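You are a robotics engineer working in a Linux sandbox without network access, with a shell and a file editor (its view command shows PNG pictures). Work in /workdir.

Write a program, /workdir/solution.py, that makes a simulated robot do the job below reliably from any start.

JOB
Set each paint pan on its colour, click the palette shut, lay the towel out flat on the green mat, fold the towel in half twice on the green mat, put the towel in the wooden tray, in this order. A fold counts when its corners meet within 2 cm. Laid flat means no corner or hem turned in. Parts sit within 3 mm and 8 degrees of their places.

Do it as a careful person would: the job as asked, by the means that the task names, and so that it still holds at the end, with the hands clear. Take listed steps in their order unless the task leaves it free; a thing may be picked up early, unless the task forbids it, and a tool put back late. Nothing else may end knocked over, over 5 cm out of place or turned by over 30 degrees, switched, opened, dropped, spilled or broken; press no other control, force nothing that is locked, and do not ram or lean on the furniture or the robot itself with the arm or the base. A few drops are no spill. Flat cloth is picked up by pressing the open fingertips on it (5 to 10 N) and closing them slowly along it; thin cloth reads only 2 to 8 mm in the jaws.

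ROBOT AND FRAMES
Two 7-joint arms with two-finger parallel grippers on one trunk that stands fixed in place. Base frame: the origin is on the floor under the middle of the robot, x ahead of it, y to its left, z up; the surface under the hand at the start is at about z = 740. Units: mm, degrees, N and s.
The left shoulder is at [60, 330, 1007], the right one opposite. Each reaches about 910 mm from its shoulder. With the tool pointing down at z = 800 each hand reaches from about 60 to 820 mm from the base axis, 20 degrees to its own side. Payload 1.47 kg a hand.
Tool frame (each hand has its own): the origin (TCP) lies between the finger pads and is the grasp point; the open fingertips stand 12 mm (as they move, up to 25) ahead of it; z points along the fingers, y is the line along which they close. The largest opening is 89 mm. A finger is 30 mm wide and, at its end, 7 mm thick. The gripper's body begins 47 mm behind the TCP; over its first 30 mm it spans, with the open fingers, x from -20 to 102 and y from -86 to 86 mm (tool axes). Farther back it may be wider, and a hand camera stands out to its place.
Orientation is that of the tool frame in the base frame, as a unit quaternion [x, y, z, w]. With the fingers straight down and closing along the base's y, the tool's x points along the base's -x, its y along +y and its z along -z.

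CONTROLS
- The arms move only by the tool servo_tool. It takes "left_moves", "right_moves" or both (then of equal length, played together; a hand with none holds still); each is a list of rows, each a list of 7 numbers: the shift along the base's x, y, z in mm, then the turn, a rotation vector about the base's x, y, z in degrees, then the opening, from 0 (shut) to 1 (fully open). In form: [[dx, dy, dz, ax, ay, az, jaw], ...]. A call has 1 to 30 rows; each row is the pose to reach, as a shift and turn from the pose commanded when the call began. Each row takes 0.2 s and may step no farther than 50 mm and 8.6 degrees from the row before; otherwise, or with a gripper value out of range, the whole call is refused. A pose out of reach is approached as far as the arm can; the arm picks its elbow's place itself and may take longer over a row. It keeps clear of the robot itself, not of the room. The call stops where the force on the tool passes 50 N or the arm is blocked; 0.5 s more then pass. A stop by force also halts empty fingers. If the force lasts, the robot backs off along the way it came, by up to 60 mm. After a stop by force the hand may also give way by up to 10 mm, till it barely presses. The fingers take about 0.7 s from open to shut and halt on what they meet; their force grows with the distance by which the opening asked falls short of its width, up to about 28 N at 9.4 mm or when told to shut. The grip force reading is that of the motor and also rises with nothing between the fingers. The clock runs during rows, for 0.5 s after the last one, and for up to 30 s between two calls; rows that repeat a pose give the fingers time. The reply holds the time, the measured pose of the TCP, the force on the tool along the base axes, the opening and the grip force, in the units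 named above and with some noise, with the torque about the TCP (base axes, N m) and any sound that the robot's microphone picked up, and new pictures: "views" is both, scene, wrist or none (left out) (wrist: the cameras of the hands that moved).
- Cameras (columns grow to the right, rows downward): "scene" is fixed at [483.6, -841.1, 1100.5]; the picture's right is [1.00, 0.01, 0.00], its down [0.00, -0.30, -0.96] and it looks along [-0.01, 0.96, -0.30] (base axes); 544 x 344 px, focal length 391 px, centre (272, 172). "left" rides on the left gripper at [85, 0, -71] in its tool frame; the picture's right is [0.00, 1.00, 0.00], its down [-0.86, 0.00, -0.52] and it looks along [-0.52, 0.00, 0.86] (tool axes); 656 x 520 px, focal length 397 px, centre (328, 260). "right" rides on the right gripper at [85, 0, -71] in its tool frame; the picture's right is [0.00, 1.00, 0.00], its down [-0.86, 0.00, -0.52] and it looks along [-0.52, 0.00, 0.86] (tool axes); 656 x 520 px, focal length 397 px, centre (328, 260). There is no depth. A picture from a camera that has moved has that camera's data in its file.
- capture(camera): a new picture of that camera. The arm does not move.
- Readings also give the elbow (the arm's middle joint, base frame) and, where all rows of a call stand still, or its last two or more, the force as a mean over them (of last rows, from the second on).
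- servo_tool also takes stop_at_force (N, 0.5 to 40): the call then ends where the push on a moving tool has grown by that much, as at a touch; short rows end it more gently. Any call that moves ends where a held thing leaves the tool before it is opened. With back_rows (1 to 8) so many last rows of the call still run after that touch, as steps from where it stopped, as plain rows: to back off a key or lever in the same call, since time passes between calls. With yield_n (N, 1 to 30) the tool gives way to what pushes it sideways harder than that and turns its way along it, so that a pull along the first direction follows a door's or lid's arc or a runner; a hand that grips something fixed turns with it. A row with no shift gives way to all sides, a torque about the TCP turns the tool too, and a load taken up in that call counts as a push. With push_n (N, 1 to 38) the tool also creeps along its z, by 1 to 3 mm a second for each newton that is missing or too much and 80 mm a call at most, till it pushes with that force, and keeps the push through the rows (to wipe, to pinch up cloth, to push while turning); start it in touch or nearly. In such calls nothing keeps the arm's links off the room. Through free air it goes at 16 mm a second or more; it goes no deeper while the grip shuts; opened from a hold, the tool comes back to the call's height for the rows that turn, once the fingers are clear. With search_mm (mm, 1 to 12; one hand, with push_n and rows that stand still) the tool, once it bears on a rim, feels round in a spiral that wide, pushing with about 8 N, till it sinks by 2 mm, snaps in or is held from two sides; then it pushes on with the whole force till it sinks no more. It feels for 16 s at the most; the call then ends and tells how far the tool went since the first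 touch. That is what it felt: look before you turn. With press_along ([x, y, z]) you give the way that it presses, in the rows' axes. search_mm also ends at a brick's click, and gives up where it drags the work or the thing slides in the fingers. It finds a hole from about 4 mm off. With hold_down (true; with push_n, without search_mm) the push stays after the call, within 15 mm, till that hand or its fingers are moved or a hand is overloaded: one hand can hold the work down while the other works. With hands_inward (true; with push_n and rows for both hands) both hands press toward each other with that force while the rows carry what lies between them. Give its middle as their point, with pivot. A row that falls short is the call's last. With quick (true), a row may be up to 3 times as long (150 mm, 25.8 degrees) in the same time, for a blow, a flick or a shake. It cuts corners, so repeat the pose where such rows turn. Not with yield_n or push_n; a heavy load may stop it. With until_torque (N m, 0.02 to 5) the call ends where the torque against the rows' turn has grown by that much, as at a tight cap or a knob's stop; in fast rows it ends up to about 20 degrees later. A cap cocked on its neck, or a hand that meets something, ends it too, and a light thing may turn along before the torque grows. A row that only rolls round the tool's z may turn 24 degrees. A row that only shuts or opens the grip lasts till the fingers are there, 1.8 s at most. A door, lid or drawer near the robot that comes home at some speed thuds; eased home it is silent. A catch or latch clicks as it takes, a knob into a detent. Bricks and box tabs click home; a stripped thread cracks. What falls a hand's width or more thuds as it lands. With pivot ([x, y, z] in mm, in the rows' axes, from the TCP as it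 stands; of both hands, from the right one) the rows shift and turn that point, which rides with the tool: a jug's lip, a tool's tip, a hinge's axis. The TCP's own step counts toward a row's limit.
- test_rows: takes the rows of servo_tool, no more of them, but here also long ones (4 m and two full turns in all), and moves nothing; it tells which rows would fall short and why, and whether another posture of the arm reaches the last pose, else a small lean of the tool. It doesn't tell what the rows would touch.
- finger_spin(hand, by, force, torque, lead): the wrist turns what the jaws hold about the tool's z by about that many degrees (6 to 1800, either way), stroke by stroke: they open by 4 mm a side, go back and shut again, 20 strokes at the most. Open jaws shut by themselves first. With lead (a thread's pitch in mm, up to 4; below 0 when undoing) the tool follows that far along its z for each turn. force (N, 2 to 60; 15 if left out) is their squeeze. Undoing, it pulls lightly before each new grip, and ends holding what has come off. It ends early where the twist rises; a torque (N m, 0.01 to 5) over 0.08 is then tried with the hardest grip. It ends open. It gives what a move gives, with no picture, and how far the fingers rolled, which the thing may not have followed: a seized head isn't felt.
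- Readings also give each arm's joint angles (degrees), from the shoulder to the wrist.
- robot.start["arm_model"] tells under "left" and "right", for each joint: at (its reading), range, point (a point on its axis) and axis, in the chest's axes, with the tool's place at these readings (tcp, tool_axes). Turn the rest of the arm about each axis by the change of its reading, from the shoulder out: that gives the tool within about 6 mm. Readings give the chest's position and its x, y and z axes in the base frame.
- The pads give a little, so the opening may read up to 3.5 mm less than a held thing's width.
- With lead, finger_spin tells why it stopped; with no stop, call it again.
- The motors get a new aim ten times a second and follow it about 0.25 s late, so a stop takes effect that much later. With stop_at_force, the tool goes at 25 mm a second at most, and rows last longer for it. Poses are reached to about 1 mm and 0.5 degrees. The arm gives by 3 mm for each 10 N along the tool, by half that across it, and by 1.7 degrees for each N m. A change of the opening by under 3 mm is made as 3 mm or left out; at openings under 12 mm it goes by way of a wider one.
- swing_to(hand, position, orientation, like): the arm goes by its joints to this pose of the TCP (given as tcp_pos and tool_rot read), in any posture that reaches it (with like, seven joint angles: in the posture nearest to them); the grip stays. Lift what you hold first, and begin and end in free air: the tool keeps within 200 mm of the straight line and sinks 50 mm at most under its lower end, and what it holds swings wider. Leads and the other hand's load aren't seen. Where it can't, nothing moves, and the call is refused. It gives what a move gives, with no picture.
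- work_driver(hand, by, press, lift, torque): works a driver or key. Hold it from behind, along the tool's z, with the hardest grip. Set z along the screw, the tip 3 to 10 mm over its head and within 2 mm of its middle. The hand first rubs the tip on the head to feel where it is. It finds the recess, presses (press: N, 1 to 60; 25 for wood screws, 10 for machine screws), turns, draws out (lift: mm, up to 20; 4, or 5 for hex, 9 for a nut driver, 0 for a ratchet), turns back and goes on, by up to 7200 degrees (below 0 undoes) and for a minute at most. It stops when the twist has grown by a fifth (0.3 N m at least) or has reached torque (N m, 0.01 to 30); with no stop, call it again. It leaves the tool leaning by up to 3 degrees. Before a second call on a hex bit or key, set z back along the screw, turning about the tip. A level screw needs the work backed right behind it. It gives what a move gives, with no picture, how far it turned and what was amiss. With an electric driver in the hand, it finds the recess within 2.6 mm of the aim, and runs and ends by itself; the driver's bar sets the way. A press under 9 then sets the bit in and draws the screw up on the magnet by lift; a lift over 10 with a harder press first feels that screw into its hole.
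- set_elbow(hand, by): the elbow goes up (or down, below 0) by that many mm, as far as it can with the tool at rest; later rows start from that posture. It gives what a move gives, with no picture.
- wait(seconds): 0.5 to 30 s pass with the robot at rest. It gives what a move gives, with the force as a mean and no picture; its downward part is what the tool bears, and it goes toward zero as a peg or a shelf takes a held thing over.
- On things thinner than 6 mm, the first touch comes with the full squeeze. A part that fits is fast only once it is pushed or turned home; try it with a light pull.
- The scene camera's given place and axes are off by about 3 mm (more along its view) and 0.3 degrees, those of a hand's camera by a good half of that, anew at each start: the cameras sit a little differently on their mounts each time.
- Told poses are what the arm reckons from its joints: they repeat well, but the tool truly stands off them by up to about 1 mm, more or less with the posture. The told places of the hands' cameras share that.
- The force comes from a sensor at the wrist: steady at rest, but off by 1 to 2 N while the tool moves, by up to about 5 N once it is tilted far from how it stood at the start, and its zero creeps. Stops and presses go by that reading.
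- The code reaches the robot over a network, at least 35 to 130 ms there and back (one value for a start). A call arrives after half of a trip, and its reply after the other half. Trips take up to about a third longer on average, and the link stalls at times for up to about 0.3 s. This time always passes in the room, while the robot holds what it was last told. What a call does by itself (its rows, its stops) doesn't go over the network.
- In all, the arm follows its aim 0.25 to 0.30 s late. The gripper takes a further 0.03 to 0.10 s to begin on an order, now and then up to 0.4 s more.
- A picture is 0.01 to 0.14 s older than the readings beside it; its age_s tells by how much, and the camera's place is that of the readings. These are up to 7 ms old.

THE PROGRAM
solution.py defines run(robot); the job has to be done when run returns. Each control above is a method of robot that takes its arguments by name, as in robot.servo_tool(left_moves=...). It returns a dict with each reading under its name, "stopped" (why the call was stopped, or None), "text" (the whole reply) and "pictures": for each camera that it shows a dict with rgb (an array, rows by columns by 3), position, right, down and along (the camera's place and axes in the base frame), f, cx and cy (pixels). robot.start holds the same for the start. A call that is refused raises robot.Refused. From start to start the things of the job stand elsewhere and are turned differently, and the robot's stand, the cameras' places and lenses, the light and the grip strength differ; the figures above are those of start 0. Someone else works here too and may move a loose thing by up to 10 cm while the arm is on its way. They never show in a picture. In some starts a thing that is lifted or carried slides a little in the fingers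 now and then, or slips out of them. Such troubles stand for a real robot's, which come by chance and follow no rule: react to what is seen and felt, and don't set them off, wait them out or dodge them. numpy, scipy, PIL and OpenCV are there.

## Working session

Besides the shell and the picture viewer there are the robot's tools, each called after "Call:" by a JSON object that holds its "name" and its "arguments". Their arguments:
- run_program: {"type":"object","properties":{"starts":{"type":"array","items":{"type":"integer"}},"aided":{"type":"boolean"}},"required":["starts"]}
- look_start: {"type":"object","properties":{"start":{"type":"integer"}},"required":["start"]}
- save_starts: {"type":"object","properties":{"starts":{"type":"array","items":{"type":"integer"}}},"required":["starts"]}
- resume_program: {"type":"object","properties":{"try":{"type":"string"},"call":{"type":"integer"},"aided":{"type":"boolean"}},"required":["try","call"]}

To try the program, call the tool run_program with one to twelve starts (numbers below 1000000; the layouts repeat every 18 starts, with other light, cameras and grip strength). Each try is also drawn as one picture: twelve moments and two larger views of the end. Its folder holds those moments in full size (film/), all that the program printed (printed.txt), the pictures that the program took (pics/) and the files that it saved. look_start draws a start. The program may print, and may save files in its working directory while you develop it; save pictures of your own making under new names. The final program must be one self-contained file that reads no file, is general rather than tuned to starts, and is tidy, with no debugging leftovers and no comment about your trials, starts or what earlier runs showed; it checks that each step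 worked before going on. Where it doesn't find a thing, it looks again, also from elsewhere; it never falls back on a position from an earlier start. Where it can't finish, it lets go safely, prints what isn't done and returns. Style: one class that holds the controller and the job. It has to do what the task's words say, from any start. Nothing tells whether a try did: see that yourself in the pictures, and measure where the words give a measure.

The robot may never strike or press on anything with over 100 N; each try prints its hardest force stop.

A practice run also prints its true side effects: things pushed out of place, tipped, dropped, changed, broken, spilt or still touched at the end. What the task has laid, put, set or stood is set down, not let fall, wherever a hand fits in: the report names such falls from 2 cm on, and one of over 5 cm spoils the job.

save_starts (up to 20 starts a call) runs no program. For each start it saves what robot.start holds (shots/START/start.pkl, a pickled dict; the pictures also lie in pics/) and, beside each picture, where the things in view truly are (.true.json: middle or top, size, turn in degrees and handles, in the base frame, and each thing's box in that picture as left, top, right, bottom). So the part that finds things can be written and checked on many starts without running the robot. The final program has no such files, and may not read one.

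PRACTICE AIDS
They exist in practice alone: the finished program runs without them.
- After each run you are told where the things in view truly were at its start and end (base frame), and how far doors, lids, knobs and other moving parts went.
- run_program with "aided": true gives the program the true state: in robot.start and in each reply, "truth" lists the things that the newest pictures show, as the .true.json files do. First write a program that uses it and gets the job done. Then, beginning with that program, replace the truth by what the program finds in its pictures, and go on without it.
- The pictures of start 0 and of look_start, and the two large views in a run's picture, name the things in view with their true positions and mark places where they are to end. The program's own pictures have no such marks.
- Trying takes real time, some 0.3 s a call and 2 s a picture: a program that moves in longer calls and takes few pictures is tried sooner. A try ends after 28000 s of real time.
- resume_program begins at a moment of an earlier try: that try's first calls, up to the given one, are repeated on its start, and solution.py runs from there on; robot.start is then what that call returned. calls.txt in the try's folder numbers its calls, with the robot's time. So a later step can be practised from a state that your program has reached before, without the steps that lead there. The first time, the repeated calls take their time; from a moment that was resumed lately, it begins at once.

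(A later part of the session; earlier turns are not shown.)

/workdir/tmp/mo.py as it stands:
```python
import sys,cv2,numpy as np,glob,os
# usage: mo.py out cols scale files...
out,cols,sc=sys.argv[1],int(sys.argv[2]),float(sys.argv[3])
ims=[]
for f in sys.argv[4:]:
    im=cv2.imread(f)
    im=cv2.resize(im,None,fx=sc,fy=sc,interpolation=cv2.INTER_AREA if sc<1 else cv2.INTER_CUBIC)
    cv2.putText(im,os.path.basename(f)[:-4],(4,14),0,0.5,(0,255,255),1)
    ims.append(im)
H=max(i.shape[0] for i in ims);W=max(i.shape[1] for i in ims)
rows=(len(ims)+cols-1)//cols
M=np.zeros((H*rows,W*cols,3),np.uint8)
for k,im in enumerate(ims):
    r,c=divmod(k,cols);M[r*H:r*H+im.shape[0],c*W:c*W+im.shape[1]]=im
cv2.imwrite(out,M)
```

```bash
cd /workdir && cat p3_towel.py
```

```text
    # ------------------------------------------------------------------ the mat and the towel on it

    @staticmethod
    def green(rgb):
        """Where a plan view shows the mat, grid lines included."""
        tint = chroma(cv2.blur(rgb, (3, 3)))
        sure = (tint[..., 0] > 0.25) & (tint[..., 0] < 0.65) & (tint[..., 1] > 0.0) & (tint[..., 1] < 0.3)
        u, v = np.median(tint[sure], axis=0) if sure.sum() > 300 else (0.42, 0.12)
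        mat = (tint[..., 0] > 0.55 * u) & (tint[..., 1] > v - 0.17)
        return ~opened(~mat, 2)

    def find_mat(self):
        for eye in ((450, 280, 1270), (450, 180, 1270), (450, 400, 1270)):
            self.move({'left': self.viewpoint('left', eye, vec(eye[0] + 30, eye[1], self.table), above=0)},
                      views='wrist')
            rgb, seen, xy = plan_view(self.picture('left'), (100, -400), (950, 900), self.table + 2, 2.0)
            mat = largest(opened(self.green(rgb) & seen, 8))
            if mat.sum() < 100:
                continue
            box = cv2.minAreaRect(xy[mat].astype(np.float32))
            if min(box[1]) > 560 and max(box[1]) < 650:
                self.mat = cv2.boxPoints(box).astype(float)
                self.mat_low, self.mat_high = self.mat.min(0), self.mat.max(0)
                self.cloth_z = self.table + 2.0
                self.line = max(self.mat_low[1] + 85, 20)
                self.near, self.far = max(self.mat_low[0] + 70, 312), min(self.mat_high[0] - 70, 705)
                self.move({'left': self.parked('left')})
                return
        raise Unfinished('the green mat was not found')

    def on_mat(self, xy, margin):
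        inside = np.ones(xy.shape[:-1], bool)
        middle = self.mat.mean(0)
        for a, b in zip(self.mat, np.roll(self.mat, 1, 0)):
            inside &= (xy - a) @ unit(middle - (a + b) / 2) > margin
        return inside

    def cloth_view(self, hand, low=None, high=None, lift=2.0):
        """Cloth seen on the mat from a hand: its mask, the mask of bare mat, and each cell's place."""
        low, high = (self.mat_low, self.mat_high) if low is None else (low, high)
        rgb, seen, xy = plan_view(self.picture(hand), low, high, self.cloth_z + lift)
        seen &= self.on_mat(xy, 5)
        green = self.green(rgb)
        cloth = largest(closed(opened(seen & ~green, 3), 2))
        cloth = ndimage.binary_fill_holes(cloth)
        self.show(rgb, cloth, seen)
        return cloth, seen & ~cloth, xy

    @staticmethod
    def corner_at(cloth, xy, point):
        """The way into the cloth at a point of its outline, and the angle that the outline makes there."""
        near = cloth & (np.linalg.norm(xy - point, axis=-1) < 45)
        return unit(xy[near].mean(0) - point), 360.0 * near.sum() / (np.pi * 45 ** 2)

    def points_of(self, cloth, bare, xy):
        """The pointed places of the cloth's outline that have bare mat round them, sharpest first."""
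        known = (cloth | bare).astype(np.float32)
        window = disc(40).astype(np.float32)
        angle = 360 * cv2.filter2D(cloth.astype(np.float32), -1, window, borderType=cv2.BORDER_CONSTANT) / window.sum()
        clear = cv2.erode(known, disc(6), borderValue=0) > 0
        rim = cloth & grown(bare, 1) & clear & (angle < 135)
        found = []
        for k in np.argsort(angle[rim]):
            point = xy[rim][k]
            if all(dist(point, other[0]) > 60 for other in found):
                found.append((point, *self.corner_at(cloth, xy, point)))
        return found

    @staticmethod
    def outline(cloth, xy):
        """The four-sided figure that fits the cloth's edge, and how far the edge strays from it."""
        if cloth.sum() < 5000:
            return None, np.inf
        contour = max(cv2.findContours(cloth.astype(np.uint8), cv2.RETR_EXTERNAL, cv2.CHAIN_APPROX_NONE)[0], key=len)
        edge = xy[contour[:, 0, 1], contour[:, 0, 0]]
        quad = cv2.boxPoints(cv2.minAreaRect(edge.astype(np.float32))).astype(float)
        for band in (25, 10, 5):
            lines = []
            for a, b in zip(quad, np.roll(quad, -1, 0)):
                along = unit(b - a)
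                run, off = (edge - a) @ along, (edge - a) @ (along[1], -along[0])
                near = edge[(abs(off) < band) & (run > 15) & (run < dist(a, b) - 15)]
                if len(near) < 40:
                    return quad, np.inf
                lines.append(cv2.fitLine(near.astype(np.float32), cv2.DIST_L1, 0, 0.01, 0.01).ravel())
            quad = np.array([p[2:] + p[:2] * np.linalg.solve(np.stack([p[:2], -q[:2]], 1), q[2:] - p[2:])[0]
                             for p, q in zip(np.roll(lines, 1, 0), lines)], float)
        stray = max(abs(cv2.pointPolygonTest(quad.astype(np.float32), tuple(map(float, p)), True)) for p in edge[::3])
        stray = max(stray, *(np.linalg.norm(edge - corner, axis=1).min() for corner in quad))
        middle = quad.mean(0)
        return np.array(sorted(quad, key=lambda p: heading(p - middle))), stray

    def parked(self, hand):
        xy = (420, self.line + 480) if hand == 'left' else (420, self.mat_low[1] - 200)
        return self.pose(hand, xy, self.table + 300, 0, max(self.cmd[hand][6], 30))

    def survey(self, middle):
        """The cloth on the mat as the left hand sees it from above, with the right hand out of the way."""
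        eye = vec(middle[0] - 60, middle[1], self.cloth_z + 470)
        self.move({'left': self.viewpoint('left', eye, vec(*middle, self.cloth_z)), 'right': self.parked('right')},
                  views='wrist')
        view = self.cloth_view('left')
        for hand in HANDS:
            self.untwist(hand)
        return view

    def towel_view(self, pic):
        """The towel, on the mat or off it, in a picture from above: its mask and each cell's place."""
        rgb, seen, xy = self.whole_view(pic, self.table + 12, 2.0)
        tint = chroma(cv2.blur(rgb, (3, 3))) - self.grey
        beige = (tint[..., 1] > 0.06) & (tint[..., 1] < 0.4) & (abs(tint[..., 0] + 0.05) < 0.1)
        near = self.on_mat(xy, -80) | self.on_mat(xy + (0, 250), -80) & (xy[..., 0] > self.mat_low[0])
        cloth = seen & near & np.where(self.on_mat(xy, 12), ~self.green(rgb), beige)
        cloth = closed(opened(cloth, 2), 8)
        cloth &= grown(largest(opened(cloth, 14)), 8)
        self.show(rgb, cloth, seen)
        return cloth, xy

    def tips_in_view(self, hand):
        """Where hanging cloth ends, against the mat, in the upside-down picture of a hand: the eye and a ray to each tip."""
        pic = self.picture(hand)
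        rows, columns = np.indices(pic['clear'].shape)
        ground = on_plane(pic, np.dstack([columns, rows]) + 0.5, self.cloth_z)
        seen = ~grown(~pic['clear'], 4) & self.on_mat(ground, 12)
        cloth = seen & ~self.green(pic['rgb'].astype(np.float32))
        ends = np.where(cloth, rows, len(rows)).min(0)
        found = []
        for u in np.argsort(ends)[:np.count_nonzero(ends < len(rows) - 10)]:
            v = ends[u]
            if (v == ends[max(u - 20, 0):u + 21].min() and v > 6 and all(abs(u - tip[0]) > 20 for tip in found)
                    and seen[v - 6:v + 9, u].all() and cloth[v + 8, max(u - 15, 0):u + 16].any()):
                labels = ndimage.label(cloth[v])[0]
                found.append((np.nonzero(labels == labels[u])[0].mean() + 0.5, v))
        self.show_tips(pic, cloth, seen, [found])
        return pic['position'], [ray_to(pic, pixel) for pixel in found]

    def top_corner_side(self, hand, spot):
        """Of a towel doubled along its diagonal: the side that the top half's corner lies on, told by the plaid's slant."""
        rgb, seen, xy = plan_view(self.picture(hand), spot - 65, spot + 65, self.cloth_z + 4)
        inner = ~grown(self.green(rgb) | ~seen, 6) & (np.linalg.norm(xy - spot, axis=-1) < 55)
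        blue = ndimage.gaussian_filter(chroma(rgb)[..., 1], 2.0)
        slopes = (ndimage.sobel(blue, 0) + 1j * ndimage.sobel(blue, 1))[inner]
        score = (slopes ** 4 / (abs(slopes) ** 2 + 1e-9)).sum()
        print('top side', hand, np.degrees(np.angle(score)) / 4 % 90)
        return 'right' if score.imag < 0 else 'left'

    # ------------------------------------------------------------------ handling cloth

    def flush(self, hand, point, z, yaw, jaw):
        """The pose that has both fingertips on the level z."""
        pose = self.pose(hand, point, z, yaw, jaw, give=way(yaw))
        pose[2] += 15 * abs(axes(pose)[2, 0])
        return pose

    def has_cloth(self, hand):
        return self.cmd[hand][6] == 0 and self.opening(hand) > 0.55

    def pinch(self, grips, span, z, press=8.0):
        """Press the open fingertips on the cloth, close them slowly along it and lift; tells whether all hold it."""
        level = {hand: z for hand in grips}

        def pose(hand, jaw, height=0.0, rub=0.0):
            point, yaw = grips[hand]
            return self.flush(hand, point + rub * way(yaw), level[hand] + height, yaw, jaw)

        self.move({hand: [pose(hand, span, 50), pose(hand, span, 14), pose(hand, span, 5)] + [pose(hand, span)] * 3
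                   for hand in grips}, step=[48] + [30] * 5)
        for hand in grips:
            level[hand] -= np.clip(0.5 * (press - self.force(hand)[2]), -6, 6)
        jaws = (*np.linspace(span, 13, int(span / 9)), 0, 0, 0)
        self.move({hand: [pose(hand, jaw, rub=0.6 * (-1) ** k) for k, jaw in enumerate(jaws)] for hand in grips})
        self.move({hand: self.shifted(hand, dz=30) for hand in grips})
        print('PINCH', span, [(hand, self.opening(hand)) for hand in grips])
        return all(self.has_cloth(hand) for hand in grips)

    def slide(self, strokes, press=4.0):
        """Press the fingertips on the cloth and draw it along, from the first point of a stroke to the second."""
        level = {hand: self.cloth_z for hand in strokes}
        yaws = {hand: self.easy_yaw(hand, a, heading(b - a)) for hand, (a, b) in strokes.items()}
        leans = {hand: max((self.pose(hand, p, self.cloth_z, yaws[hand], 13)[4:6] for p in stroke), key=np.linalg.norm)
                 for hand, stroke in strokes.items()}

        def pose(hand, end, height=0.0):
            pose = self.pose(hand, strokes[hand][end], level[hand] + height, yaws[hand], 13, leans[hand])
            pose[2] += abs(axes(pose)[2, :2]) @ (15, 13)
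            return pose

        self.move({hand: [pose(hand, 0, 60), pose(hand, 0, 14), pose(hand, 0, 5)] + [pose(hand, 0)] * 3
                   for hand in strokes}, step=[48] + [30] * 5)
        for hand in strokes:
            level[hand] -= np.clip(0.3 * (press - self.force(hand)[2]), -6, 4)
        self.move({hand: [pose(hand, 0), pose(hand, 1), pose(hand, 1), pose(hand, 1, 45)] for hand in strokes},
                  step=[16, 16, 16, 30])

    def carry(self, ways, **options):
        """Move with cloth in the shut jaws, and make sure that it is still there."""
        self.move(ways, **options)
        if any(self.cmd[hand][6] == 0 and not self.has_cloth(hand) for hand in ways):
            raise Mishap('the towel slipped out')

    def let_go(self, hands, jaw=44.0):
        """Open the jaws slowly and just over the mat, so that a pleat is drawn out, and rise."""
        def pose(hand, jaw, height, rub):
            yaw = self.cmd[hand][3]
            pose = self.pose(hand, self.tips(hand)[:2] + rub * way(yaw), self.tips(hand)[2] + height, yaw, jaw,
                             self.cmd[hand][4:6])
            return pose

        self.move({hand: [pose(hand, opening, 0, 0.6 * (-1) ** k) for k, opening in enumerate((*np.arange(14, jaw, 9), *[jaw] * 3))]
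                   + [pose(hand, jaw, 7, 0), pose(hand, jaw, 70, 0)] for hand in hands}, step=36)

    def set_down(self):
        """After a mishap: lower whatever cloth the hands still hold onto the mat, let go and draw back."""
        held = [hand for hand in HANDS if self.has_cloth(hand)]
        for hand in set(HANDS) - set(held):
            self.move({hand: [self.shifted(hand, dz=50, jaw=44), self.parked(hand)]})
        if held:
            spots = {'right': vec(400, self.line + 40), 'left': vec(400, self.line + 190)}
            high = max(self.table + 150, *(self.tips(hand)[2] for hand in held))
            self.move({hand: [self.pose(hand, spots[hand] + (130, 0), high),
                              self.pose(hand, spots[hand], self.cloth_z + 20)] for hand in held})
            self.let_go(held)
            self.move({hand: self.parked(hand) for hand in held})

    def take_towel(self, spots, unsure=False):
        """Look for the towel from above these places and take it up with the right hand, wherever it lies.

        The end of its outermost fold is tried first, since the towel hangs best from near a corner.
        Where it is unsure what lies underneath, the height is felt.
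        """
        for spot in spots:
            for along, inside, turn, span in ((12, 5, 0, 46), (35, 22, 90, 40), (50, 40, 0, 54), (70, 50, 90, 60)):
                cloth, xy = self.towel_view(self.look_down(spot, 430))
                if cloth.sum() < 2000:
                    break
                tip = max(xy[cloth], key=lambda p: p @ way(140))
                yaw = heading(self.corner_at(cloth, xy, tip)[0]) + 45
                point = tip + along * way(yaw) - inside * way(yaw + 90)
                yaw = self.easy_yaw('right', point, yaw + turn)
                print('heap', point, tip, yaw)
                self.move({'right': self.flush('right', point, self.table + 100, yaw, span)})
                z = self.table + 4
                if unsure:
                    z += self.lower(self.flush('right', point, z, yaw, span), 6)
                if self.pinch({'right': (point, yaw)}, span, z, 7):
                    self.facing['right'] = 0.0
                    self.hang_up('right', point + 50 * unit(self.hang_at('right') + (100, 0) - point))
                    return 'right'
                self.move({'right': self.shifted('right', dz=40, jaw=44)})
        raise Unfinished('the towel could not be found and picked up')

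    def retake_towel(self, toward):
        """Take the towel up anew, if it can be by the top layer of its corner that lies this way; returns the hand."""
        middle = vec(450, self.line + 170)
        points = self.points_of(*self.survey(middle))
        if not points:
            return self.take_towel([middle, self.mat_low + (190, -100), self.mat_low + (450, -100)], True)
        point, inward, _ = max(points, key=lambda p: p[0] @ way(toward) - 4 * max(p[2] - 100, 0))
        hand = 'left' if point[1] > 60 else 'right'
        self.take_corner(hand, point, inward)
        self.hang_up(hand, point + 100 * unit(middle - point))
        return hand

    def take_corner(self, hand, point, inward):
        """Look at a corner from close by and pinch a pleat across it, well clear of its tip."""
        out = heading(point - SHOULDER[hand][:2])
        yaw = out + wrap(heading(inward) + 90 * SIDE[hand] - out)
        yaw = yaw if abs(yaw - out) < 135 else self.easy_yaw(hand, point, yaw)
        for span in (46, 54, 60):
            self.move({hand: self.flush(hand, point + 30 * inward, self.cloth_z + 90, yaw, span)}, views='wrist')
            found = [p for p in self.points_of(*self.cloth_view(hand, point - 130, point + 130)) if dist(p[0], point) < 70]
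            print('corner', hand, point.round(), inward.round(2), found)
            if not found:
                raise Mishap('the corner is not where it was seen')
            point, inward, _ = min(found, key=lambda p: dist(p[0], point))
            yaw += wrap(heading(inward) + 90 - yaw, 180)
            self.facing[hand] = wrap(yaw - heading(inward))
            if self.pinch({hand: (point + (span - 2) * inward, yaw)}, span, self.cloth_z, 8 + 2 * (span > 46)):
                return
        raise Mishap('the corner cannot be pinched up')

    def hang_at(self, hand):
        """Where the towel hangs from a hand, so that the other one sees it against the mat."""
        edge = self.mat_low[1]
        return vec(self.mat_low[0] + 295, max(edge + 190, 130) if hand == 'left' else np.clip(300, edge + 220, edge + 330))

    def hanging(self, hand, height, twist=0.0):
        """The pose in which the towel hangs over the mat from a hand that points outward, turned by twist."""
        spot = self.hang_at(hand)
        out = heading(spot - SHOULDER[hand][:2]) + twist
        lean = self.pose(hand, spot + 19 * way(out), self.cloth_z + 600, out, lean=45 * way(out), give=way(out))[4:6]
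        return self.pose(hand, spot + 19 * way(out), self.cloth_z + height, out, lean=lean)

    def hang_up(self, hand, by):
        """Draw the towel up by way of a place; its tail is left on the mat, so that it doesn't swing."""
        free = OTHER[hand]
        aside = self.hang_at(hand) + (-30, 290 * SIDE[free])
        clear = self.pose(free, aside, self.cloth_z + 260, 90 * SIDE[free], FULL)
        self.carry({hand: self.pose(hand, by, self.cloth_z + 190), free: clear})
        self.untwist(free)
        self.carry({hand: [self.hanging(hand, 370)] * 4})

    def aslant(self, hand):
        """The way in which a hand points at the towel that hangs from the other one, with its wrist clear of its stops."""
        return heading(self.hang_at(OTHER[hand]) - SHOULDER[hand][:2]) + (-55 if hand == 'left' else 42)

    def lowest_tip(self, hand, height, twist):
        """Lower the hanging towel until the other hand sees its lowest tip, at rest and just over the mat, from two places."""
        free, spot, gaze = OTHER[hand], self.hang_at(hand), self.aslant(OTHER[hand])
        views = [sideways(vec(*(spot - 185 * way(gaze + turn)), self.cloth_z + 135), gaze + turn / 2, 50, FULL)
                 for turn in (-20, 20)]
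        self.carry({hand: [self.hanging(hand, height, twist)] * 6, free: views[0]}, step=20)
        before, last = (None, []), None
        for count in range(24):
            self.carry({hand: [self.hanging(hand, height, twist)] * 3, free: views[count % 2]}, views='wrist')
            eye, rays = self.tips_in_view(free)
            eye = eye - (0, 0, height)
            found = [crossing(eye, u, before[0], v) for u in rays for v in before[1]]
            print('stereo', height, [((p + (0, 0, height)).round().tolist(), round(m, 1)) for p, m in found if m < 9])
            found = [point for point, miss in found if miss < 5 and dist(point[:2], spot) < 160]
            tip = min(found, key=lambda point: point[2]) if found else None
            if found:
                clear = tip[2] + height - self.cloth_z
                if clear > 10 and clear < 38 and last is not None and dist(tip, last) < 5 + count / 2:
                    return (tip + last) / 2 + (0, 0, height)
                height += 30 if clear <= 10 else -min(clear - 24, 30) if clear >= 38 else 0
            elif not rays or count % 4 == 3:
                height -= 30
            before, last = (eye, rays), tip
        raise Mishap('the lowest corner of the towel is not to be seen')

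    def take_lowest(self, hand, height):
        """The other hand takes the lowest corner by its faces; returns how far that hung from this one."""
        free = OTHER[hand]
        for twist in (0, 40, -40, 0):
            tip = self.lowest_tip(hand, height, twist)
            length, height = dist(tip, self.cmd[hand][:3]), self.tips(hand)[2] - self.cloth_z + 20
            note(f'TIP {tip.round()} L {length:.0f} tw {twist:.0f}', self)
            point = vec(*tip[:2], self.cloth_z + 139)
            path = [sideways(point, self.aslant(free), pitch, 80, back) for pitch, back in ((30, 130), (5, 90), (5, -5))]
            self.carry({hand: self.shifted(hand, dz=point[2] - 14 - tip[2]), free: path}, step=[48, 48, 30])
            self.move({free: self.shifted(free, jaw=0)})
            note(f'BITE {free} {self.opening(free)}', self)
            if self.has_cloth(free) and self.opening(free) < 6:
                self.facing[free] = 180.0
                return length
            self.move({free: path[::-1]})
        raise Mishap('the lowest corner of the towel cannot be taken')

    def abreast(self, right, span, height, inward):
        """Poses of both hands side by side, each turned so that the cloth leaves it the given way."""
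        poses = {}
        for hand in HANDS:
            point = right + (0, span * (hand == 'left'))
            out = heading(point - SHOULDER[hand][:2])
            turn = wrap(inward * -SIDE[hand] + self.facing[hand] - out - 30 * SIDE[hand]) + 30 * SIDE[hand]
            poses[hand] = self.pose(hand, point, self.cloth_z + height, out + np.clip(turn, -165, 165))
        return poses

    def stretch(self, right, spans, height, inward):
        """Raise both hands and part them until the cloth between them is taut; returns their distance."""
        for span in spans:
            self.carry({hand: [pose] * 3 for hand, pose in self.abreast(right, span, height, inward).items()})
            pull = (self.force('right') - self.force('left'))[1] / 2
            print('stretch', span, pull)
            if pull > 0.6:
                return span - min(3 * pull, 8)
        return span

    def lay(self, right, span, inward, path, **options):
        """Lay down the sheet that hangs between the hands; path tells their x, height and how far they close in."""
        poses = [self.abreast(right + (x, close), span - 2 * close, height, inward) for x, height, close in path]
        self.carry({hand: [pose[hand] for pose in poses] for hand in HANDS}, **options)

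    # ------------------------------------------------------------------ spreading the towel

    def lay_triangle(self, hand, length):
        """Lay the towel, held by opposite corners, down doubled, and let this hand go."""
        right = vec(self.mat_low[0] + 425, self.line - 50)
        self.carry(self.abreast(right + (-200, 40), length - 110, 330, 90))
        span = self.stretch(right - (330, 0), np.arange(min(length, 450) - 10, length + 25, 12), 280, 90)
        self.lay(right, span, 90, [(-280, 185, 0), (-160, 150, 0), (-40, 42, 0), (-12, 17, 0), (0, 5, 0)],
                 step=[36, 36, 36, 20, 9])
        self.let_go([hand], 30)

    def long_hem_end(self, hand, doubt):
        """Look at the triangle: the side of its top corner, and that corner if a long hem runs from it to the holding hand."""
        held = self.tips(OTHER[hand])[:2]
        middle = held + (-95, 235 * SIDE[hand])
        eye = vec(middle[0], min(middle[1], 245), self.cloth_z + 400)
        self.move({hand: self.viewpoint(hand, eye, vec(*middle, self.cloth_z))}, views='wrist')
        side = self.top_corner_side(hand, middle)
        points = self.points_of(*self.cloth_view(hand))
        note(f'TRI {hand} top {side} {[(round(held[0] - p[0][0]), round(heading(p[1])), round(p[2]), round(dist(p[0], held))) for p in points if p[0][0] < held[0] - 110]}', self)
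        for point, inward, angle in points:
            askew = wrap(heading(held - point) - heading(inward) + 45 * SIDE[hand])
            if side == hand and point[0] < held[0] - 110 and 320 < dist(point, held) < 420 and angle < 112 + 4 * doubt and abs(askew) < 22:
                return side, (point, inward)
        return side, None

    def take_long_hem(self, holder):
        """From any hold of one hand, take the lowest corner in turn until two opposite ones are held.

        The towel is then laid down as a triangle, and one hand gives up its hold for the top half's corner.
        """
        side, height = 'right', 460.0
        for turn in range(7):
            length = self.take_lowest(holder, height)
            hand = side if length > 440 and turn % 3 else holder
            self.lay_triangle(hand, length)
            side, corner = self.long_hem_end(hand, turn)
            holder, height = OTHER[hand], 495.0
            held = self.tips(holder)[:2]
            if corner and length > 440:
                break
            self.hang_up(holder, held + (-60, 60 * SIDE[hand]))
        else:
            raise Mishap('no long hem was found')
        point, inward = corner
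        if dist(point, held) < 378 or point[0] > held[0] - 215:
            along = way(SIDE[hand] * 130)
            self.slide({hand: (point + 22 * inward, held + 372 * along)}, 3)
            point, inward = held + 388 * along, way(-SIDE[hand] * 5)
        self.take_corner(hand, point, inward)
        self.carry(self.abreast(vec(held[0] - 60, self.line + 20), 300, 170, 45))

    def lay_by_hem(self):
        """Let the sheet hang by the long hem in the hands and lay it down, trailing away from the robot."""
        right = vec(self.near + 25, self.line)
        span = self.stretch(right + (320, 0), range(290, 370, 12), 340, 45)
        note(f'HEM {span}', self)
        path = [(330, 300, 0), (215, 215, 0), (75, 70, 0), (15, 25, 0), (-15, 1.5, 6)]
        self.lay(right, span, 45, path, step=[48, 36, 36, 24, 14])
        self.let_go(HANDS, 48)

    def smooth(self, cloth, xy, forward):
        """Draw the towel along by a long hem, and a little away from any gap in its outline; returns its new middle.

        What trails is pulled straight by the mat, and a hem that is tucked under rolls out. The fingertips keep
        off places where one may be tucked under, since they would crease it.
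        """
        middle, sides, yaw = cv2.minAreaRect(xy[cloth].astype(np.float32))
        if not 330 < max(sides) < 440 or min(sides) < 150 or abs(wrap(yaw + 90 * (sides[0] > sides[1]), 180)) > 30:
            raise Mishap('the towel does not lie open')
        local = placed(vec(0, 0, -wrap(yaw, 90)), xy - middle)
        gap = opened((abs(local) < np.sort(sides) / 2).all(-1) & ~cloth, 4)
        missing = int(np.clip(2 * (TOWEL[1] - 10 - cloth.sum() / max(sides)), 0, 50))
        inner = ndimage.distance_transform_edt(cloth) > 21
        risky = grown(gap, 52) | ~np.roll(inner, -forward * missing, 0)
        pads = {hand: np.argmax(local[inner] @ (forward, SIDE[hand]) - 200 * risky[inner]) for hand in HANDS}
        aside = -local[gap][:, 1].sum() / (gap.sum() + 300) / 3
        if max(sides) < TOWEL[0] - 20:
            aside = -70 * np.sign(middle[1] - self.line - 170)
        lead = forward * (min(sides) / 2 - 21)
        end = vec((self.far if forward > 0 else self.near) - lead,
                  np.clip(middle[1] + aside, self.line + 135, self.line + 205))
        strokes = {hand: (xy[inner][k], end + local[inner][k] + (0, 2 * SIDE[hand])) for hand, k in pads.items()}
        print('smooth', strokes, aside, gap.sum(), missing)
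        self.slide(strokes)
        return end

    def lay_out(self, holder):
        """Lay the towel down by a long hem and draw it to and fro until it is flat; returns its corners."""
        self.take_long_hem(holder)
        self.lay_by_hem()
        middle, strays = vec(self.near + 140, self.line + 165), []
        for count in range(7):
            cloth, _, xy = self.survey(middle)
            quad, stray = self.outline(cloth, xy)
            if quad is None:
                raise Mishap('the towel is not on the mat')
            sides = np.linalg.norm(quad - np.roll(quad, 1, 0), axis=1)
            note(f'sides {sides.round()} {stray:.0f}', self)
            if stray < 8 + count / 2 and abs(sides - np.tile(TOWEL, 2) + 5).max() < 11 + count / 2:
                return quad
            strays.append(stray)
            if count == 6 or count > 2 and stray > max(strays[-3] - 4, 12):
                break
            middle = self.smooth(cloth, xy, (-1) ** count)
        raise Mishap('the towel does not come to lie flat')
```

```bash
cd /workdir && cat p4_fold.py dev.py body.py mk.sh mkfinal.py tmp/ed.py tmp/lg.sh
```

```text
    # ------------------------------------------------------------------ folding the towel and putting it away

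    def fold_lengthwise(self, quad, start):
        """Lift the towel by the middles of its short hems and lay it down doubled, with the right hand at start."""
        ends = {'right': quad[:2].mean(0), 'left': quad[2:].mean(0)}
        yaw = heading(ends['left'] - ends['right'])
        for span in (46, 54, 60):
            if self.pinch({hand: (ends[hand] - SIDE[hand] * 16 * way(yaw), yaw) for hand in HANDS
                           if not self.has_cloth(hand)}, span, self.cloth_z):
                break
        else:
            raise Mishap('the hems cannot be pinched up')
        half, across = dist(*ends.values()) / 2 - 14.5, way(SLANT + 90)
        middle = start + half * way(SLANT)

        def both(middle, yaw, height, lean):
            return {hand: self.pose(hand, middle + SIDE[hand] * half * way(yaw), self.cloth_z + height, yaw,
                                    lean=lean * way(yaw + 90), give=way(yaw + 90)) for hand in HANDS}

        for poses, step in (
                ([both(quad.mean(0), yaw, 155, 0)] * 2 + [both(middle + 165 * across, SLANT, 155, 25)] * 3, 30),
                ([both(middle + 130 * across, SLANT, 120, 25), both(middle + 35 * across, SLANT, 30, 30),
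                  both(middle, SLANT, 9, 30)], 22)):
            self.carry({hand: [pose[hand] for pose in poses] for hand in HANDS}, step=step)
        self.let_go(['left'], 22)
        self.pat(middle + half * way(SLANT) + 122 * across, 2.5)

    def hand_over(self, start):
        """Raise the strip's end by its crease, so that the left hand can take the doubled hem by its faces."""
        crease = vec(*(start + 22 * way(SLANT)), self.cloth_z + 100)
        inward, down = hem_axes(20, 45)
        hem = crease - 16 * inward + 78 * down
        raised = aimed(crease, down, inward, 0, SLANT)
        inward, down = hem_axes(32, 45)

        def bite(depth, jaw, lift=0.0):
            tips = hem + (0, 0, lift) + (depth + ahead(jaw) - ahead(0)) * inward
            return aimed(tips, inward, -down, jaw, SLANT - 90)

        self.carry({'right': raised,
                    'left': [self.pose('left', start + 250 * way(SLANT + 90) + 120 * way(SLANT), 930, SLANT - 45, 50),
                             self.pose('left', start + 170 * way(SLANT + 90), 880, SLANT - 60, 50), bite(-55, 50, 15)]})
        self.move({'left': [bite(-45, 50)] * 3})
        self.carry({'left': [bite(20, jaw) for jaw in (50, 50, 25, 0, 0)]}, step=25)
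        loose = self.shifted('right', jaw=16)
        self.move({'right': [loose, loose - vec(*(35 * axes(loose)[:, 2]), 0, 0, 0, 0),
                             self.pose('right', start + (40, -110), 930, 0, 16)]}, step=[30, 30, 48])

    def fold_across(self):
        """Turn the strip's end over like a page and lay its corners on those of the far end."""
        base, along, across = self.tips('left')[:2], way(SLANT), way(SLANT + 90)

        def page(run, side, height, tilt):
            inward, down = hem_axes(tilt, 0)
            return aimed(vec(*(base + run * along + side * across), self.cloth_z + height), inward, -down, 0, SLANT - 90)

        self.carry({'left': [page(0, 22, 70, 38), page(0, 22, 130, 60), page(15, 22, 185, 80), page(80, 22, 178, 85)]},
                   step=24, views='wrist')
        cloth, bare, xy = self.cloth_view('left', lift=3.0)
        points = xy[cloth & grown(bare, 1)] - base
        points = points[np.linalg.norm(points - 284 * along - 60 * across, axis=1) < 70]
        if not len(points):
            raise Mishap('the far end of the towel is not where it should be')
        corner = points[np.argmax(points @ (along + across))]
        run, side = corner @ along - 18, corner @ across - 51
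        print('far corner', base + corner, run, side)
        self.carry({'left': [page(run - 90, side, 135, 110), page(run - 25, side, 70, 125), page(run, side, 15, 132)]},
                   step=20)
        loose = self.shifted('left', jaw=13)
        self.move({'left': [loose, loose, loose + vec(*(22 * along), 12, 0, 0, 0, 0),
                            self.pose('left', base + run * along, self.cloth_z + 90, jaw=13)]}, step=[20, 20, 15, 40])
        self.pat(base + corner - 18 * along - 22 * across, 5)
        return base + corner - 100 * along - 75 * across

    def pat(self, point, thickness):
        """Press corners that stand up down with the left hand's fingertips."""
        poses = [self.pose('left', point, self.cloth_z + height, SLANT - 90, 13)
                 for height in (60, 25, thickness, thickness, 50)]
        self.move({'left': poses}, step=[48, 30, 10, 10, 25])

    @staticmethod
    def crease_of(points, yaw, slack):
        """From the points of the folded towel: the middle of its last crease, and the way from there to its corners."""
        if len(points) < 3500:
            raise Mishap('the folded towel is not where it should be')
        yaw += wrap(cv2.minAreaRect(points.astype(np.float32))[2] - yaw, 90)
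        run, side = points @ way(yaw), points @ way(yaw + 90)
        print('packet', yaw, np.ptp(run), np.ptp(side), len(points))
        if max(abs(vec(np.ptp(run), np.ptp(side)) - np.divide(TOWEL, 2) - 4)) > slack:
            raise Mishap('the folds are not even')
        middle = np.percentile(side, (2, 98)).mean()
        return run[abs(side - middle) < 15].min() * way(yaw) + middle * way(yaw + 90), yaw

    def wood_view(self, pic):
        """Where a picture shows wood at the height of the tray's rim: the mask and each cell's place."""
        rgb, seen, xy = self.whole_view(pic, self.table + TRAY_TOP, 2.0)
        tint = chroma(cv2.blur(rgb, (3, 3))) - self.grey
        wood = closed(opened(seen & (tint[..., 0] < -0.1) & (tint[..., 1] > 0.08), 1), 3)
        self.show(rgb, wood, seen)
        return wood, xy

    def locate_tray(self):
        """The tray's place, turned so that it points to the mat."""
        for spot in [self.mat_low + (190, -150)] + self.right_of_mat():
            wood, xy = self.wood_view(self.look_down(spot, 430))
            for place in boxes(opened(wood, 5), xy, TRAY, 22):
                print('tray', place)
                return vec(*place[:2], 90 + wrap(place[2] - 90, 180))
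        raise Unfinished('the tray was not found')

    def bite_crease(self, crease, yaw, depth):
        """Roll the folded towel's crease back under one fingertip and close the other one on it; returns their place.

        So the hold is on the bottom layer, and the upper ones ride on that without being drawn back.
        """
        turned, span = self.easy_yaw('right', crease, yaw + 90), depth + 29

        def bite(inner, jaw, height, rub=0.0):
            return self.pose('right', crease + (inner - jaw / 2) * way(yaw) + rub * way(yaw + 90),
                             self.cloth_z + height + 2.8 - jaw / 32, turned, jaw, lean=3.6 * way(yaw))

        self.move({'right': [bite(depth, span, height) for height in (80, 28, 8, 0, 0, 0)],
                   'left': self.parked('left')}, step=[48] + [30] * 5)
        height = -np.clip(0.3 * (3 - self.force('right')[2]), -4, 3)
        jaws = (*np.arange(span, 12, -5), 0, 0, 0, 0)
        self.carry({'right': [bite(depth + roll, span, height) for roll in (0, 5, 10, 15)]
                    + [bite(depth + 15, jaw, height, 0.6 * (-1) ** k) for k, jaw in enumerate(jaws)]})
        self.carry({'right': [self.shifted('right', dz=12)] * 2})
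        note(f'CREASE {self.opening("right")} {self.state["right_finger_force"]}', self)
        return crease + (depth + 15) * way(yaw)

    def tow(self, hold, yaw, tray):
        """Tow the folded towel by its crease, with its corners trailing, off the mat and into the tray."""
        turned = self.cmd['right'][3]

        def towing(xy, height, back, lean):
            return self.pose('right', xy, self.cloth_z + height, turned + wrap(back - yaw), 0, lean=lean * way(back))

        ends = [hold + 130 * way(yaw), placed(tray, (140, 0))]
        if (ends[0] - ends[1]) @ way(tray[2]) > 40:
            bend = dist(*ends) / 2.6
            tail = interpolate.CubicHermiteSpline((0, 1), ends, [-3 * bend * way(yaw), -3 * bend * way(tray[2])])
            self.carry({'right': [towing(tail(t) + 130 * unit(tail(t, 1)), min(60, 20 + 160 * t), heading(-tail(t, 1)),
                                         min(40, 10 + 96 * t)) for t in np.linspace(0, 1, 9)]}, step=36)
        self.carry({'right': [towing(placed(tray, (run, 0)), height, tray[2], lean)
                              for run, height, lean in ((-30, 50, 40), (-81, 22, 35), (-81, 15, 35))]}, step=24)
        loose, back = self.shifted('right', jaw=16), -way(tray[2])
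        self.move({'right': [loose, loose, loose + vec(*(18 * back), 22, 0, 0, 0, 0),
                             loose + vec(*(45 * back), 90, 0, 0, 0, 0)]}, step=[20, 20, 15, 40])

    def check_tray(self, tray):
        """Make sure that the tray is still there and that the folded towel lies within its rim."""
        self.move({'right': self.pose('right', placed(tray, (0, -130)), self.table + 280, tray[2], 30)})
        self.untwist('right')
        pic = self.look_down(tray[:2] + (60, 0), 430)
        cloth, wood = (placed(vec(0, 0, -tray[2]), xy[mask] - tray[:2])
                       for mask, xy in (self.towel_view(pic), self.wood_view(pic)))
        wood = wood[(abs(wood) < np.divide(TRAY, 2) + 25).all(1)]
        print('in tray', len(cloth), cloth.min(0), cloth.max(0), len(wood), np.percentile(wood, (0.5, 99.5), axis=0))
        if len(cloth) < 3500 or len(wood) < 500:
            raise Mishap('the towel does not lie folded in the tray')
        low, high = np.percentile(wood, (0.5, 99.5), axis=0)
        if ((cloth < low - 3) | (cloth > high + 3)).any(1).mean() > 0.01:
            raise Mishap('the towel lies over the rim of the tray')

    def fold_towel(self, quad):
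        start = vec(420, np.clip(self.mat_low[1] + 125, 60, 140))
        self.fold_lengthwise(quad, start)
        self.hand_over(start)
        cloth, _, xy = self.survey(self.fold_across())
        return self.crease_of(xy[cloth], SLANT, 16)

    def stow_towel(self, crease, yaw):
        """Take the folded towel into the tray; where it slips out, take its crease again."""
        tray = self.locate_tray()
        for depth in (18, 20, 22, 24):
            try:
                self.tow(self.bite_crease(crease, yaw, depth), yaw, tray)
                break
            except Mishap as mishap:
                note(f'MISHAP {mishap}', self)
                yaw += wrap(self.cmd['right'][3] - 90 - yaw, 180)
                middle = self.tips('right')[:2] + 70 * way(yaw)
                self.move({'right': self.shifted('right', dz=60, jaw=30)})
                cloth, xy = self.towel_view(self.look_down(middle, 430))
                crease, yaw = self.crease_of(xy[cloth], yaw, 35)
                run = (crease - tray[:2]) @ way(tray[2])
                if run < -70:
                    break
                if abs(run - TRAY[0] / 2) < 45:
                    raise
        self.check_tray(tray)

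    def tidy_towel(self):
        """Lay the towel out, fold it and put it away; after a mishap, begin again from wherever it lies."""
        for count in range(ATTEMPTS):
            try:
                if count == 0:
                    holder = self.take_towel([self.mat_low + (450, -100), *self.right_of_mat(), vec(450, self.line + 170)])
                else:
                    holder = self.retake_towel((100, 10, 190)[(count - 1) % 3])
                quad = self.lay_out(holder)
                note('FLAT', self)
                self.done = 3
                packet = self.fold_towel(quad)
                note('FOLDED', self)
                self.done = 4
                return self.stow_towel(*packet)
            except Mishap as mishap:
                note(f'MISHAP {mishap}', self)
                self.done, trouble = 2, mishap
                self.set_down()
        raise Unfinished(trouble)

    # ------------------------------------------------------------------ the whole job

    def work(self):
        """Take the steps in their order; where one cannot be done, let go and tell what is left."""
        try:
            self.find_mat()
            self.fill_palette()
            self.done = 1
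            self.shut_palette()
            self.done = 2
            self.tidy_towel()
        except Exception as trouble:
            say(f'Stopped: {trouble}. Not done: {"; ".join(STEPS[self.done:])}.')
            with suppress(Mishap):
                self.put_back() if self.done < 2 else self.set_down()

import time, pickle, builtins
LOG = open('log.txt', 'w') if __import__('os').getcwd().count('runs') else None
def print(*a, **k): builtins.print(*a, **k, file=LOG, flush=True)
def show(self, rgb, mask, seen=None):
    im = np.clip(rgb[:, :, ::-1], 0, 255).astype(np.uint8).copy()
    if seen is not None: im[~seen] //= 2
    cs, _ = cv2.findContours(mask.astype(np.uint8), cv2.RETR_LIST, cv2.CHAIN_APPROX_NONE)
    cv2.drawContours(im, cs, -1, (0, 0, 255), 1)
    self.shown = getattr(self, 'shown', 0) + 1
    cv2.imwrite(f'v{self.shown:02d}_{self.ncall}.png', im[::-1, ::-1])
def truth(r):
    for t in r.get('truth', []):
        if t['name'] == 'towel':
            T = np.array(t['own_corners'])
            print('    TOWEL', T.astype(int).tolist(), t['lies_open'], t['top_z'], [round(dist(T[a], T[b])) for a, b in ((0, 3), (1, 2), (0, 1), (2, 3), (0, 2), (1, 3))])
            return np.array(t['own_corners'])
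def call(self, name, **kw):
    t = time.time(); c0 = self.state['clock']
    try: self.state = r = getattr(self.robot, name)(**kw)
    except self.robot.Refused as refusal:
        print('REFUSED', name, refusal); self.ncall += 0
        raise Mishap(f'a move was refused: {refusal}') from None
    self.ncall += 1
    self.heard += ' '.join(line for line in self.state['text'].split('\n') if line.startswith('heard'))
    notes = [l[:70] for l in r['text'].split('\n') if not l.startswith(('left_', 'right_', 'chest', 'clock', 'left joints', 'right joints'))]
    print(f"[{self.ncall} {name[:5]} t={r['clock']} +{r['clock']-c0:.1f} real {time.time()-t:.0f}]", *[f"{h[0]} {' '.join(f'{v:g}' for v in self.measured(h).round(1))} F{np.round(self.force(h),1).tolist()} g{r[h+'_finger_force']:.0f} q{[int(r[h+'_joint angles'][i]) for i in (0,1,2,3,4,5,6)]}".replace(', ',',') for h in HANDS if h + '_moves' in kw or kw.get('hand') == h], *notes)
    if r.get('pictures') and not getattr(self, 'quiet', 0): self.T = truth(r)
    return r
def say(t):
    import traceback; builtins.print(t); print(t, traceback.format_exc())
Job.show = show; Job.call = call; Job.ncall = 0
def known_mat(j, cx, cy):
    j.mat = np.array([[-1, -1], [-1, 1], [1, 1], [1, -1]]) * 300.0 + (cx, cy)
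    j.mat_low, j.mat_high = j.mat.min(0), j.mat.max(0); j.cloth_z = 742.0; j.line = max(j.mat_low[1] + 85, 20); j.near, j.far = max(j.mat_low[0] + 70, 312), min(j.mat_high[0] - 70, 705)
def gaps(j):
    T = j.T[:, :2]
    print('   GAPS', [round(dist(T[a], T[b])) for a, b in ((0, 3), (1, 2), (0, 1), (2, 3), (0, 2), (1, 3))])
def snap(j, hand, tag, target, r=110, flip=False):
    pic = j.picture(hand)
    u, v = project(pic, target).astype(int)
    im = cv2.copyMakeBorder(pic['rgb'][:, :, ::-1].copy(), 300, 300, 300, 300, 0)
    im = im[v + 300 - r:v + 300 + r, u + 300 - int(1.3 * r):u + 300 + int(1.3 * r)]
    cv2.imwrite(f's_{tag}.png', im[::-1, ::-1] if flip else im)
def rep(j, tag, u, n):
    print('   UN', tag, (j.T[:, :2] @ u).round().astype(int).tolist(), (j.T[:, :2] @ n).round().astype(int).tolist(), j.T[:, 2].astype(int).tolist())
def halves(j, q):
    order = np.argsort(q @ way(45))
    return q[order[:2]].mean(0), q[order[2:]].mean(0)
def gaps3(j):
    T = j.T
    print('   GAPS3', [round(dist(T[a], T[b])) for a, b in ((0, 3), (1, 2), (0, 1), (2, 3), (0, 2), (1, 3))])

def parts(j):
    for t in j.state.get('truth', []):
        if t['name'] in ('paint pan', 'palette lid', 'pocket palette'): print('   TRUE', t['name'], t['centre'], t['yaw'], t['tilt'], t['foot_top_z'])

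def grey(j):
    pic = j.look_down(j.right_of_mat()[0], 430)
    tints = chroma(pic['rgb'][pic['clear']])
    j.grey = np.median(tints[(abs(tints) < 0.2).all(1)], axis=0); print('grey', j.grey)

def note(text, j):
    T = getattr(j, 'T', None)
    g = [round(dist(T[a], T[b])) for a, b in ((0, 3), (1, 2), (0, 1), (2, 3), (0, 2), (1, 3))] if T is not None else ''
    builtins.print(j.ncall, text, g); print('NOTE', j.ncall, text, g)

def show_tips(self, pic, cloth, seen, found):
    im = pic['rgb'][:, :, ::-1].copy(); im[~seen] //= 2
    cs, _ = cv2.findContours(cloth.astype(np.uint8), cv2.RETR_LIST, cv2.CHAIN_APPROX_NONE); cv2.drawContours(im, cs, -1, (0, 0, 255), 1)
    for f in found:
        for p in f: cv2.circle(im, (int(p[0]), int(p[1])), 4, (0, 255, 255), 1)
    self.shown = getattr(self, 'shown', 0) + 1
    cv2.imwrite(f't{self.shown:02d}_{self.ncall}.png', im[::-1, ::-1][:330])
Job.show_tips = show_tips
ATTEMPTS = 2
def run(robot):
    j = Job(robot)
    j.work()
    note(f'END {j.done}', j)
#!/bin/bash
cd /workdir; cat p0_head.py p1_ctl.py $(ls p2_*.py 2>/dev/null) p3_towel.py $(ls p4_*.py 2>/dev/null) dev.py exp.py body.py > solution.py; python3 -m py_compile solution.py; date
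import re
src = ''.join(open(f).read() for f in ('p0_head.py', 'p1_ctl.py', 'p2_paints.py', 'p3_towel.py', 'p4_fold.py'))
src = src.replace('\nclass Job:', '\n\n\nclass Job:').replace('\n\n\n\nclass Job:', '\n\n\nclass Job:')
lines = [l for l in src.split('\n') if not re.match(r'\s*(print|note|self\.show|self\.show_tips)\(', l)]
src = '\n'.join(lines).replace(' say(', ' print(').replace('range(ATTEMPTS)', 'range(6)')
out = src.split('\n')
for k, l in enumerate(out):
    if l.strip() == 'except Mishap as mishap:':
        body = []
        for m in out[k + 1:]:
            if m.strip() and len(m) - len(m.lstrip()) <= len(l) - len(l.lstrip()): break
            body.append(m)
        if 'mishap' not in ' '.join(body): out[k] = l.replace(' as mishap', '')
src = '\n'.join(out).rstrip('\n') + '\n\n\ndef run(robot):\n    Job(robot).work()\n'
src = re.sub(r'\n(\n    # -----)', r'\n\1', src)
src = re.sub(r'([^\n])\n(    # -----)', r'\1\n\n\2', src)
open('final.py', 'w').write(src)
compile(src, 'final.py', 'exec')
print(len(out), 'lines;', [k + 1 for k, l in enumerate(src.split('\n')) if len(l) > 124])
import re
class Ed:
    def __init__(self,f): self.f=f; self.s=open(f).read()
    def sub(self,a,b):
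        assert self.s.count(a)==1,(self.s.count(a),a)
        self.s=self.s.replace(a,b); self.save()
    def repl(self,name,new):
        m=re.search(r'(    @staticmethod\n)?    def '+name+r'\(.*?(?=\n    def |\n    @static|\n    # ---|\Z)',self.s,re.S)
        self.s=self.s[:m.start()]+(new.strip('\n')+'\n' if new.strip() else '')+self.s[m.end()+(0 if new.strip() else 1):]; self.save()
    def save(self): open(self.f,'w').write(self.s)
#!/bin/bash
# lg.sh run_start : log without call lines (keeps notes)
grep -v '^\[[0-9]* ' /workdir/runs/$1/log.txt | sed 's/array//g; s/np.float64//g; s/\(\.[0-9][0-9]\)[0-9]*/\1/g; s/, /,/g' | cut -c1-${2:-150}
grep '^\[[0-9]* ' /workdir/runs/$1/log.txt | grep -i 'out of reach\|stopped\|block' | sed 's/F\[[^]]*\]//g' | cut -c1-260
```

```bash
cd /workdir && cat tmp/t_tray.py; ls runs/085_start22/ | head -80; ls runs/085_start22/pics | tail -6; tail -12 runs/085_start22/log.txt | cut -c1-220
```

```text
import sys, json, glob, numpy as np, cv2
sys.path.insert(0, '/workdir')
import final as F
from final import *
def load(f, opening=88.8):
    d = json.load(open(f.replace('.png', '.json')))
    d = d.get('camera', d) if 'position' not in d else d
    pic = {k: np.array(d[k], float) for k in ('position', 'right', 'down', 'along')}
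    pic.update(f=d['f'], cx=d['cx'], cy=d['cy'], rgb=cv2.imread(f)[:, :, ::-1].copy())
    pic['clear'] = Job.finger_mask(pic, opening)
    return pic
def job(cx, cy):
    j = Job.__new__(Job); j.table = 740.0; j.cloth_z = 742.0
    j.mat = np.array([[-1, -1], [-1, 1], [1, 1], [1, -1]]) * 300.0 + (cx, cy); j.mat_low, j.mat_high = j.mat.min(0), j.mat.max(0)
    return j
if __name__ == '__main__':
  for r, m in (('082_start19', (540, 255)), ('082_start24', (540, 205)), ('082_start32', (540, 155)), ('082_start35', (490, 405)), ('078_start11', (490, 205)), ('069_start13', (490, 305))):
    f = sorted(glob.glob(f'runs/{r}/pics/*_right.png'))[-1]
    pic = load(f); j = job(*m)
    t = chroma(pic['rgb'][pic['clear']]); j.grey = np.median(t[(abs(t) < 0.2).all(1)], axis=0)
    tray = vec(m[0] - 172, m[1] - 455, 90)
    cloth, wood = (placed(vec(0, 0, -tray[2]), xy[mask] - tray[:2]) for mask, xy in (j.towel_view(pic), j.wood_view(pic)))
    wood = wood[(abs(wood) < np.divide(TRAY, 2) + 25).all(1)]
    print(r, j.grey.round(3), len(cloth), cloth.min(0).round(), cloth.max(0).round(), len(wood), np.percentile(wood, (0.5, 99.5), axis=0).round().tolist())
calls.txt
film
film.png
log.txt
pics
printed.txt
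solution.py
t02_116.png
t03_117.png
t04_118.png
t06_131.png
t07_132.png
t08_133.png
t09_134.png
t10_135.png
t11_136.png
v01_108.png
v05_127.png
v12_148.png
v13_149.png
v14_163.png
v15_166.png
v16_169.png
v17_182.png
v18_186.png
v19_187.png
v20_197.png
v21_197.png
226_right.json
226_right.png
227_right.json
227_right.png
237_right.json
237_right.png
    self.check_tray(tray)
    ~~~~~~~~~~~~~~~^^^^^^
  File "solution.py", line 1440, in check_tray
    print('in tray', len(cloth), cloth.min(0), cloth.max(0), len(wood), np.percentile(wood, (0.5, 99.5), axis=0))
                                 ~~~~~~~~~^^^
    return umr_minimum(a, axis, None, out, keepdims, initial, where)
ValueError: zero-size array to reduction operation minimum which has no identity

[198 servo t=417.9 +1.7 real 3] l 419.7 574.5 1051.9 0.2 -0.1 -0 88.8 F[1.1,-0.3,0.3] g0 q[-14,-9,-18,112,-2,76,-31] stops so far: 1, the hardest at 50 N
[199 servo t=419.8 +1.9 real 4] r 420.9 -189.9 1052.3 0.3 -0.2 0.1 88.8 F[-0.8,-0.5,-0.4] g0 q[42,-18,-18,120,-5,77,26] stops so far: 1, the hardest at 50 N
NOTE 199 END 4 [3, 2, 8, 12, 9, 12]
```

```bash
cd /workdir && python3 tmp/mo.py tmp/m.png 3 0.7 runs/085_start22/pics/237_right.png runs/085_start22/v20_197.png runs/085_start22/v21_197.png; grep -n "marks\|grey" runs/085_start22/log.txt | cut -c1-300; sed -n '/^\[186 /,/^\[197 /p' runs/085_start22/log.txt | cut -c1-220
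```

```text
13:marks [[73.0, 71.0, 72.0], [102.0, 159.0, 104.0], [87.0, 125.0, 198.0], [152.0, 110.0, 189.0], [231.0, 100.0, 93.0], [255.0, 171.0, 96.0], [255.0, 246.0, 118.0]] [255. 255. 255.]
[186 servo t=377.1 +2.2 real 7] l 422.1 312.1 1110.1 0.2 28.5 -0.2 88.8 F[0.9,0.4,0.1] g0 q[-6,-45,6,141,6,55,-2] r 417.8 -191.9 1051.6 0.5 0.2 0.5 29.6 F[-0.6,-1.1,0.1] g0 q[7,-19,11,122,4,76,16]
    TOWEL [[537, 440, 746], [540, 431, 745], [539, 428, 743], [530, 444, 748]] 0.28 762.0 [8, 4, 10, 19, 13, 17]
packet 49.661869049072266 206.09457331468707 165.79276334185607 32033
NOTE 186 FOLDED [8, 4, 10, 19, 13, 17]
[187 servo t=378.6 +1.5 real 4] r 345.4 -142.6 1051.9 0.4 31.3 0.7 88.8 F[-0.7,-0.8,0.0] g0 q[13,-52,24,151,4,51,31]
    TOWEL [[537, 440, 746], [540, 431, 745], [539, 428, 743], [530, 444, 748]] 0.28 762.0 [8, 4, 10, 19, 13, 17]
tray [ 316.19378662 -150.71020508   90.        ]
[188 servo t=384.1 +5.5 real 19] l 419.5 574.7 1052.1 0.2 -0.1 -0.2 88.8 F[1.1,-0.1,0.2] g0 q[-14,-8,-18,112,-2,76,-31] r 457 237.7 765.9 139.6 1.9 2.6 49.6 F[-2.8,-4.9,16.7] g5 q[34,62,35,64,-36,60,-68]
[189 servo t=387.8 +3.7 real 40] r 480.9 266.5 769 140.1 3.5 4.8 6.4 F[-2.2,-2.4,10.7] g22 q[39,69,34,49,-36,63,-72]
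[190 servo t=388.8 +1.0 real 20] r 479.1 264.8 771.1 140.2 3.1 4.4 5.6 F[-0.9,-0.6,1.0] g22 q[39,69,34,49,-35,64,-72]
NOTE 190 CREASE 5.6 22.3 [8, 4, 10, 19, 13, 17]
[191 servo t=393.1 +4.3 real 114] r 277.2 -14.9 805.8 153.1 17.3 34.8 5.1 F[-0.6,0.1,0.1] g22 q[86,10,-44,170,-29,-40,-77] stops so far: 1, the hardest at 50 N stopped in row 15 (right hand): the force on the tool passed
[192 servo t=396.2 +3.1 real 84] r 316.4 -244.7 776.5 179.9 -0.1 34.9 5.1 F[-0.3,-0.6,-0.1] g22 q[34,38,-57,150,-102,-66,-92] stops so far: 1, the hardest at 50 N
[193 servo t=398.2 +2.0 real 18] r 316.3 -290.3 866.4 179.9 0.2 34.8 16 F[-0.7,-0.6,-0.3] g0 q[43,27,-78,145,-122,-72,-78] stops so far: 1, the hardest at 50 N
[194 servo t=401.8 +3.6 real 5] r 446.6 -149.9 1044.3 89.9 0.1 0.1 31.2 F[-0.6,-0.4,-0.3] g0 q[70,42,-84,81,-137,-92,80] stops so far: 1, the hardest at 50 N
[195 swing t=408.9 +7.1 real 12] r 446.6 -150 1044.5 89.7 0.1 0.4 31.2 F[-0.7,-0.5,-0.1] g0 q[-67,40,114,113,-36,87,-34] stops so far: 1, the hardest at 50 N
[196 servo t=412.0 +3.1 real 6] r 339.7 -150.3 1065.1 0.1 30.9 0 88.8 F[-0.7,-0.6,-0.5] g0 q[-106,51,161,147,-43,71,70] stops so far: 1, the hardest at 50 N
    TOWEL [[245, -49, 750], [253, -48, 748], [253, -49, 746], [242, -50, 751]] 0.27 762.0 [3, 2, 8, 12, 9, 12]
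[197 swing t=416.2 +4.2 real 7] r 339.2 -150.6 1064.9 0 31 0.1 88.8 F[-1.0,-0.7,-0.3] g0 q[41,-49,2,149,-22,58,52] stops so far: 1, the hardest at 50 N
```

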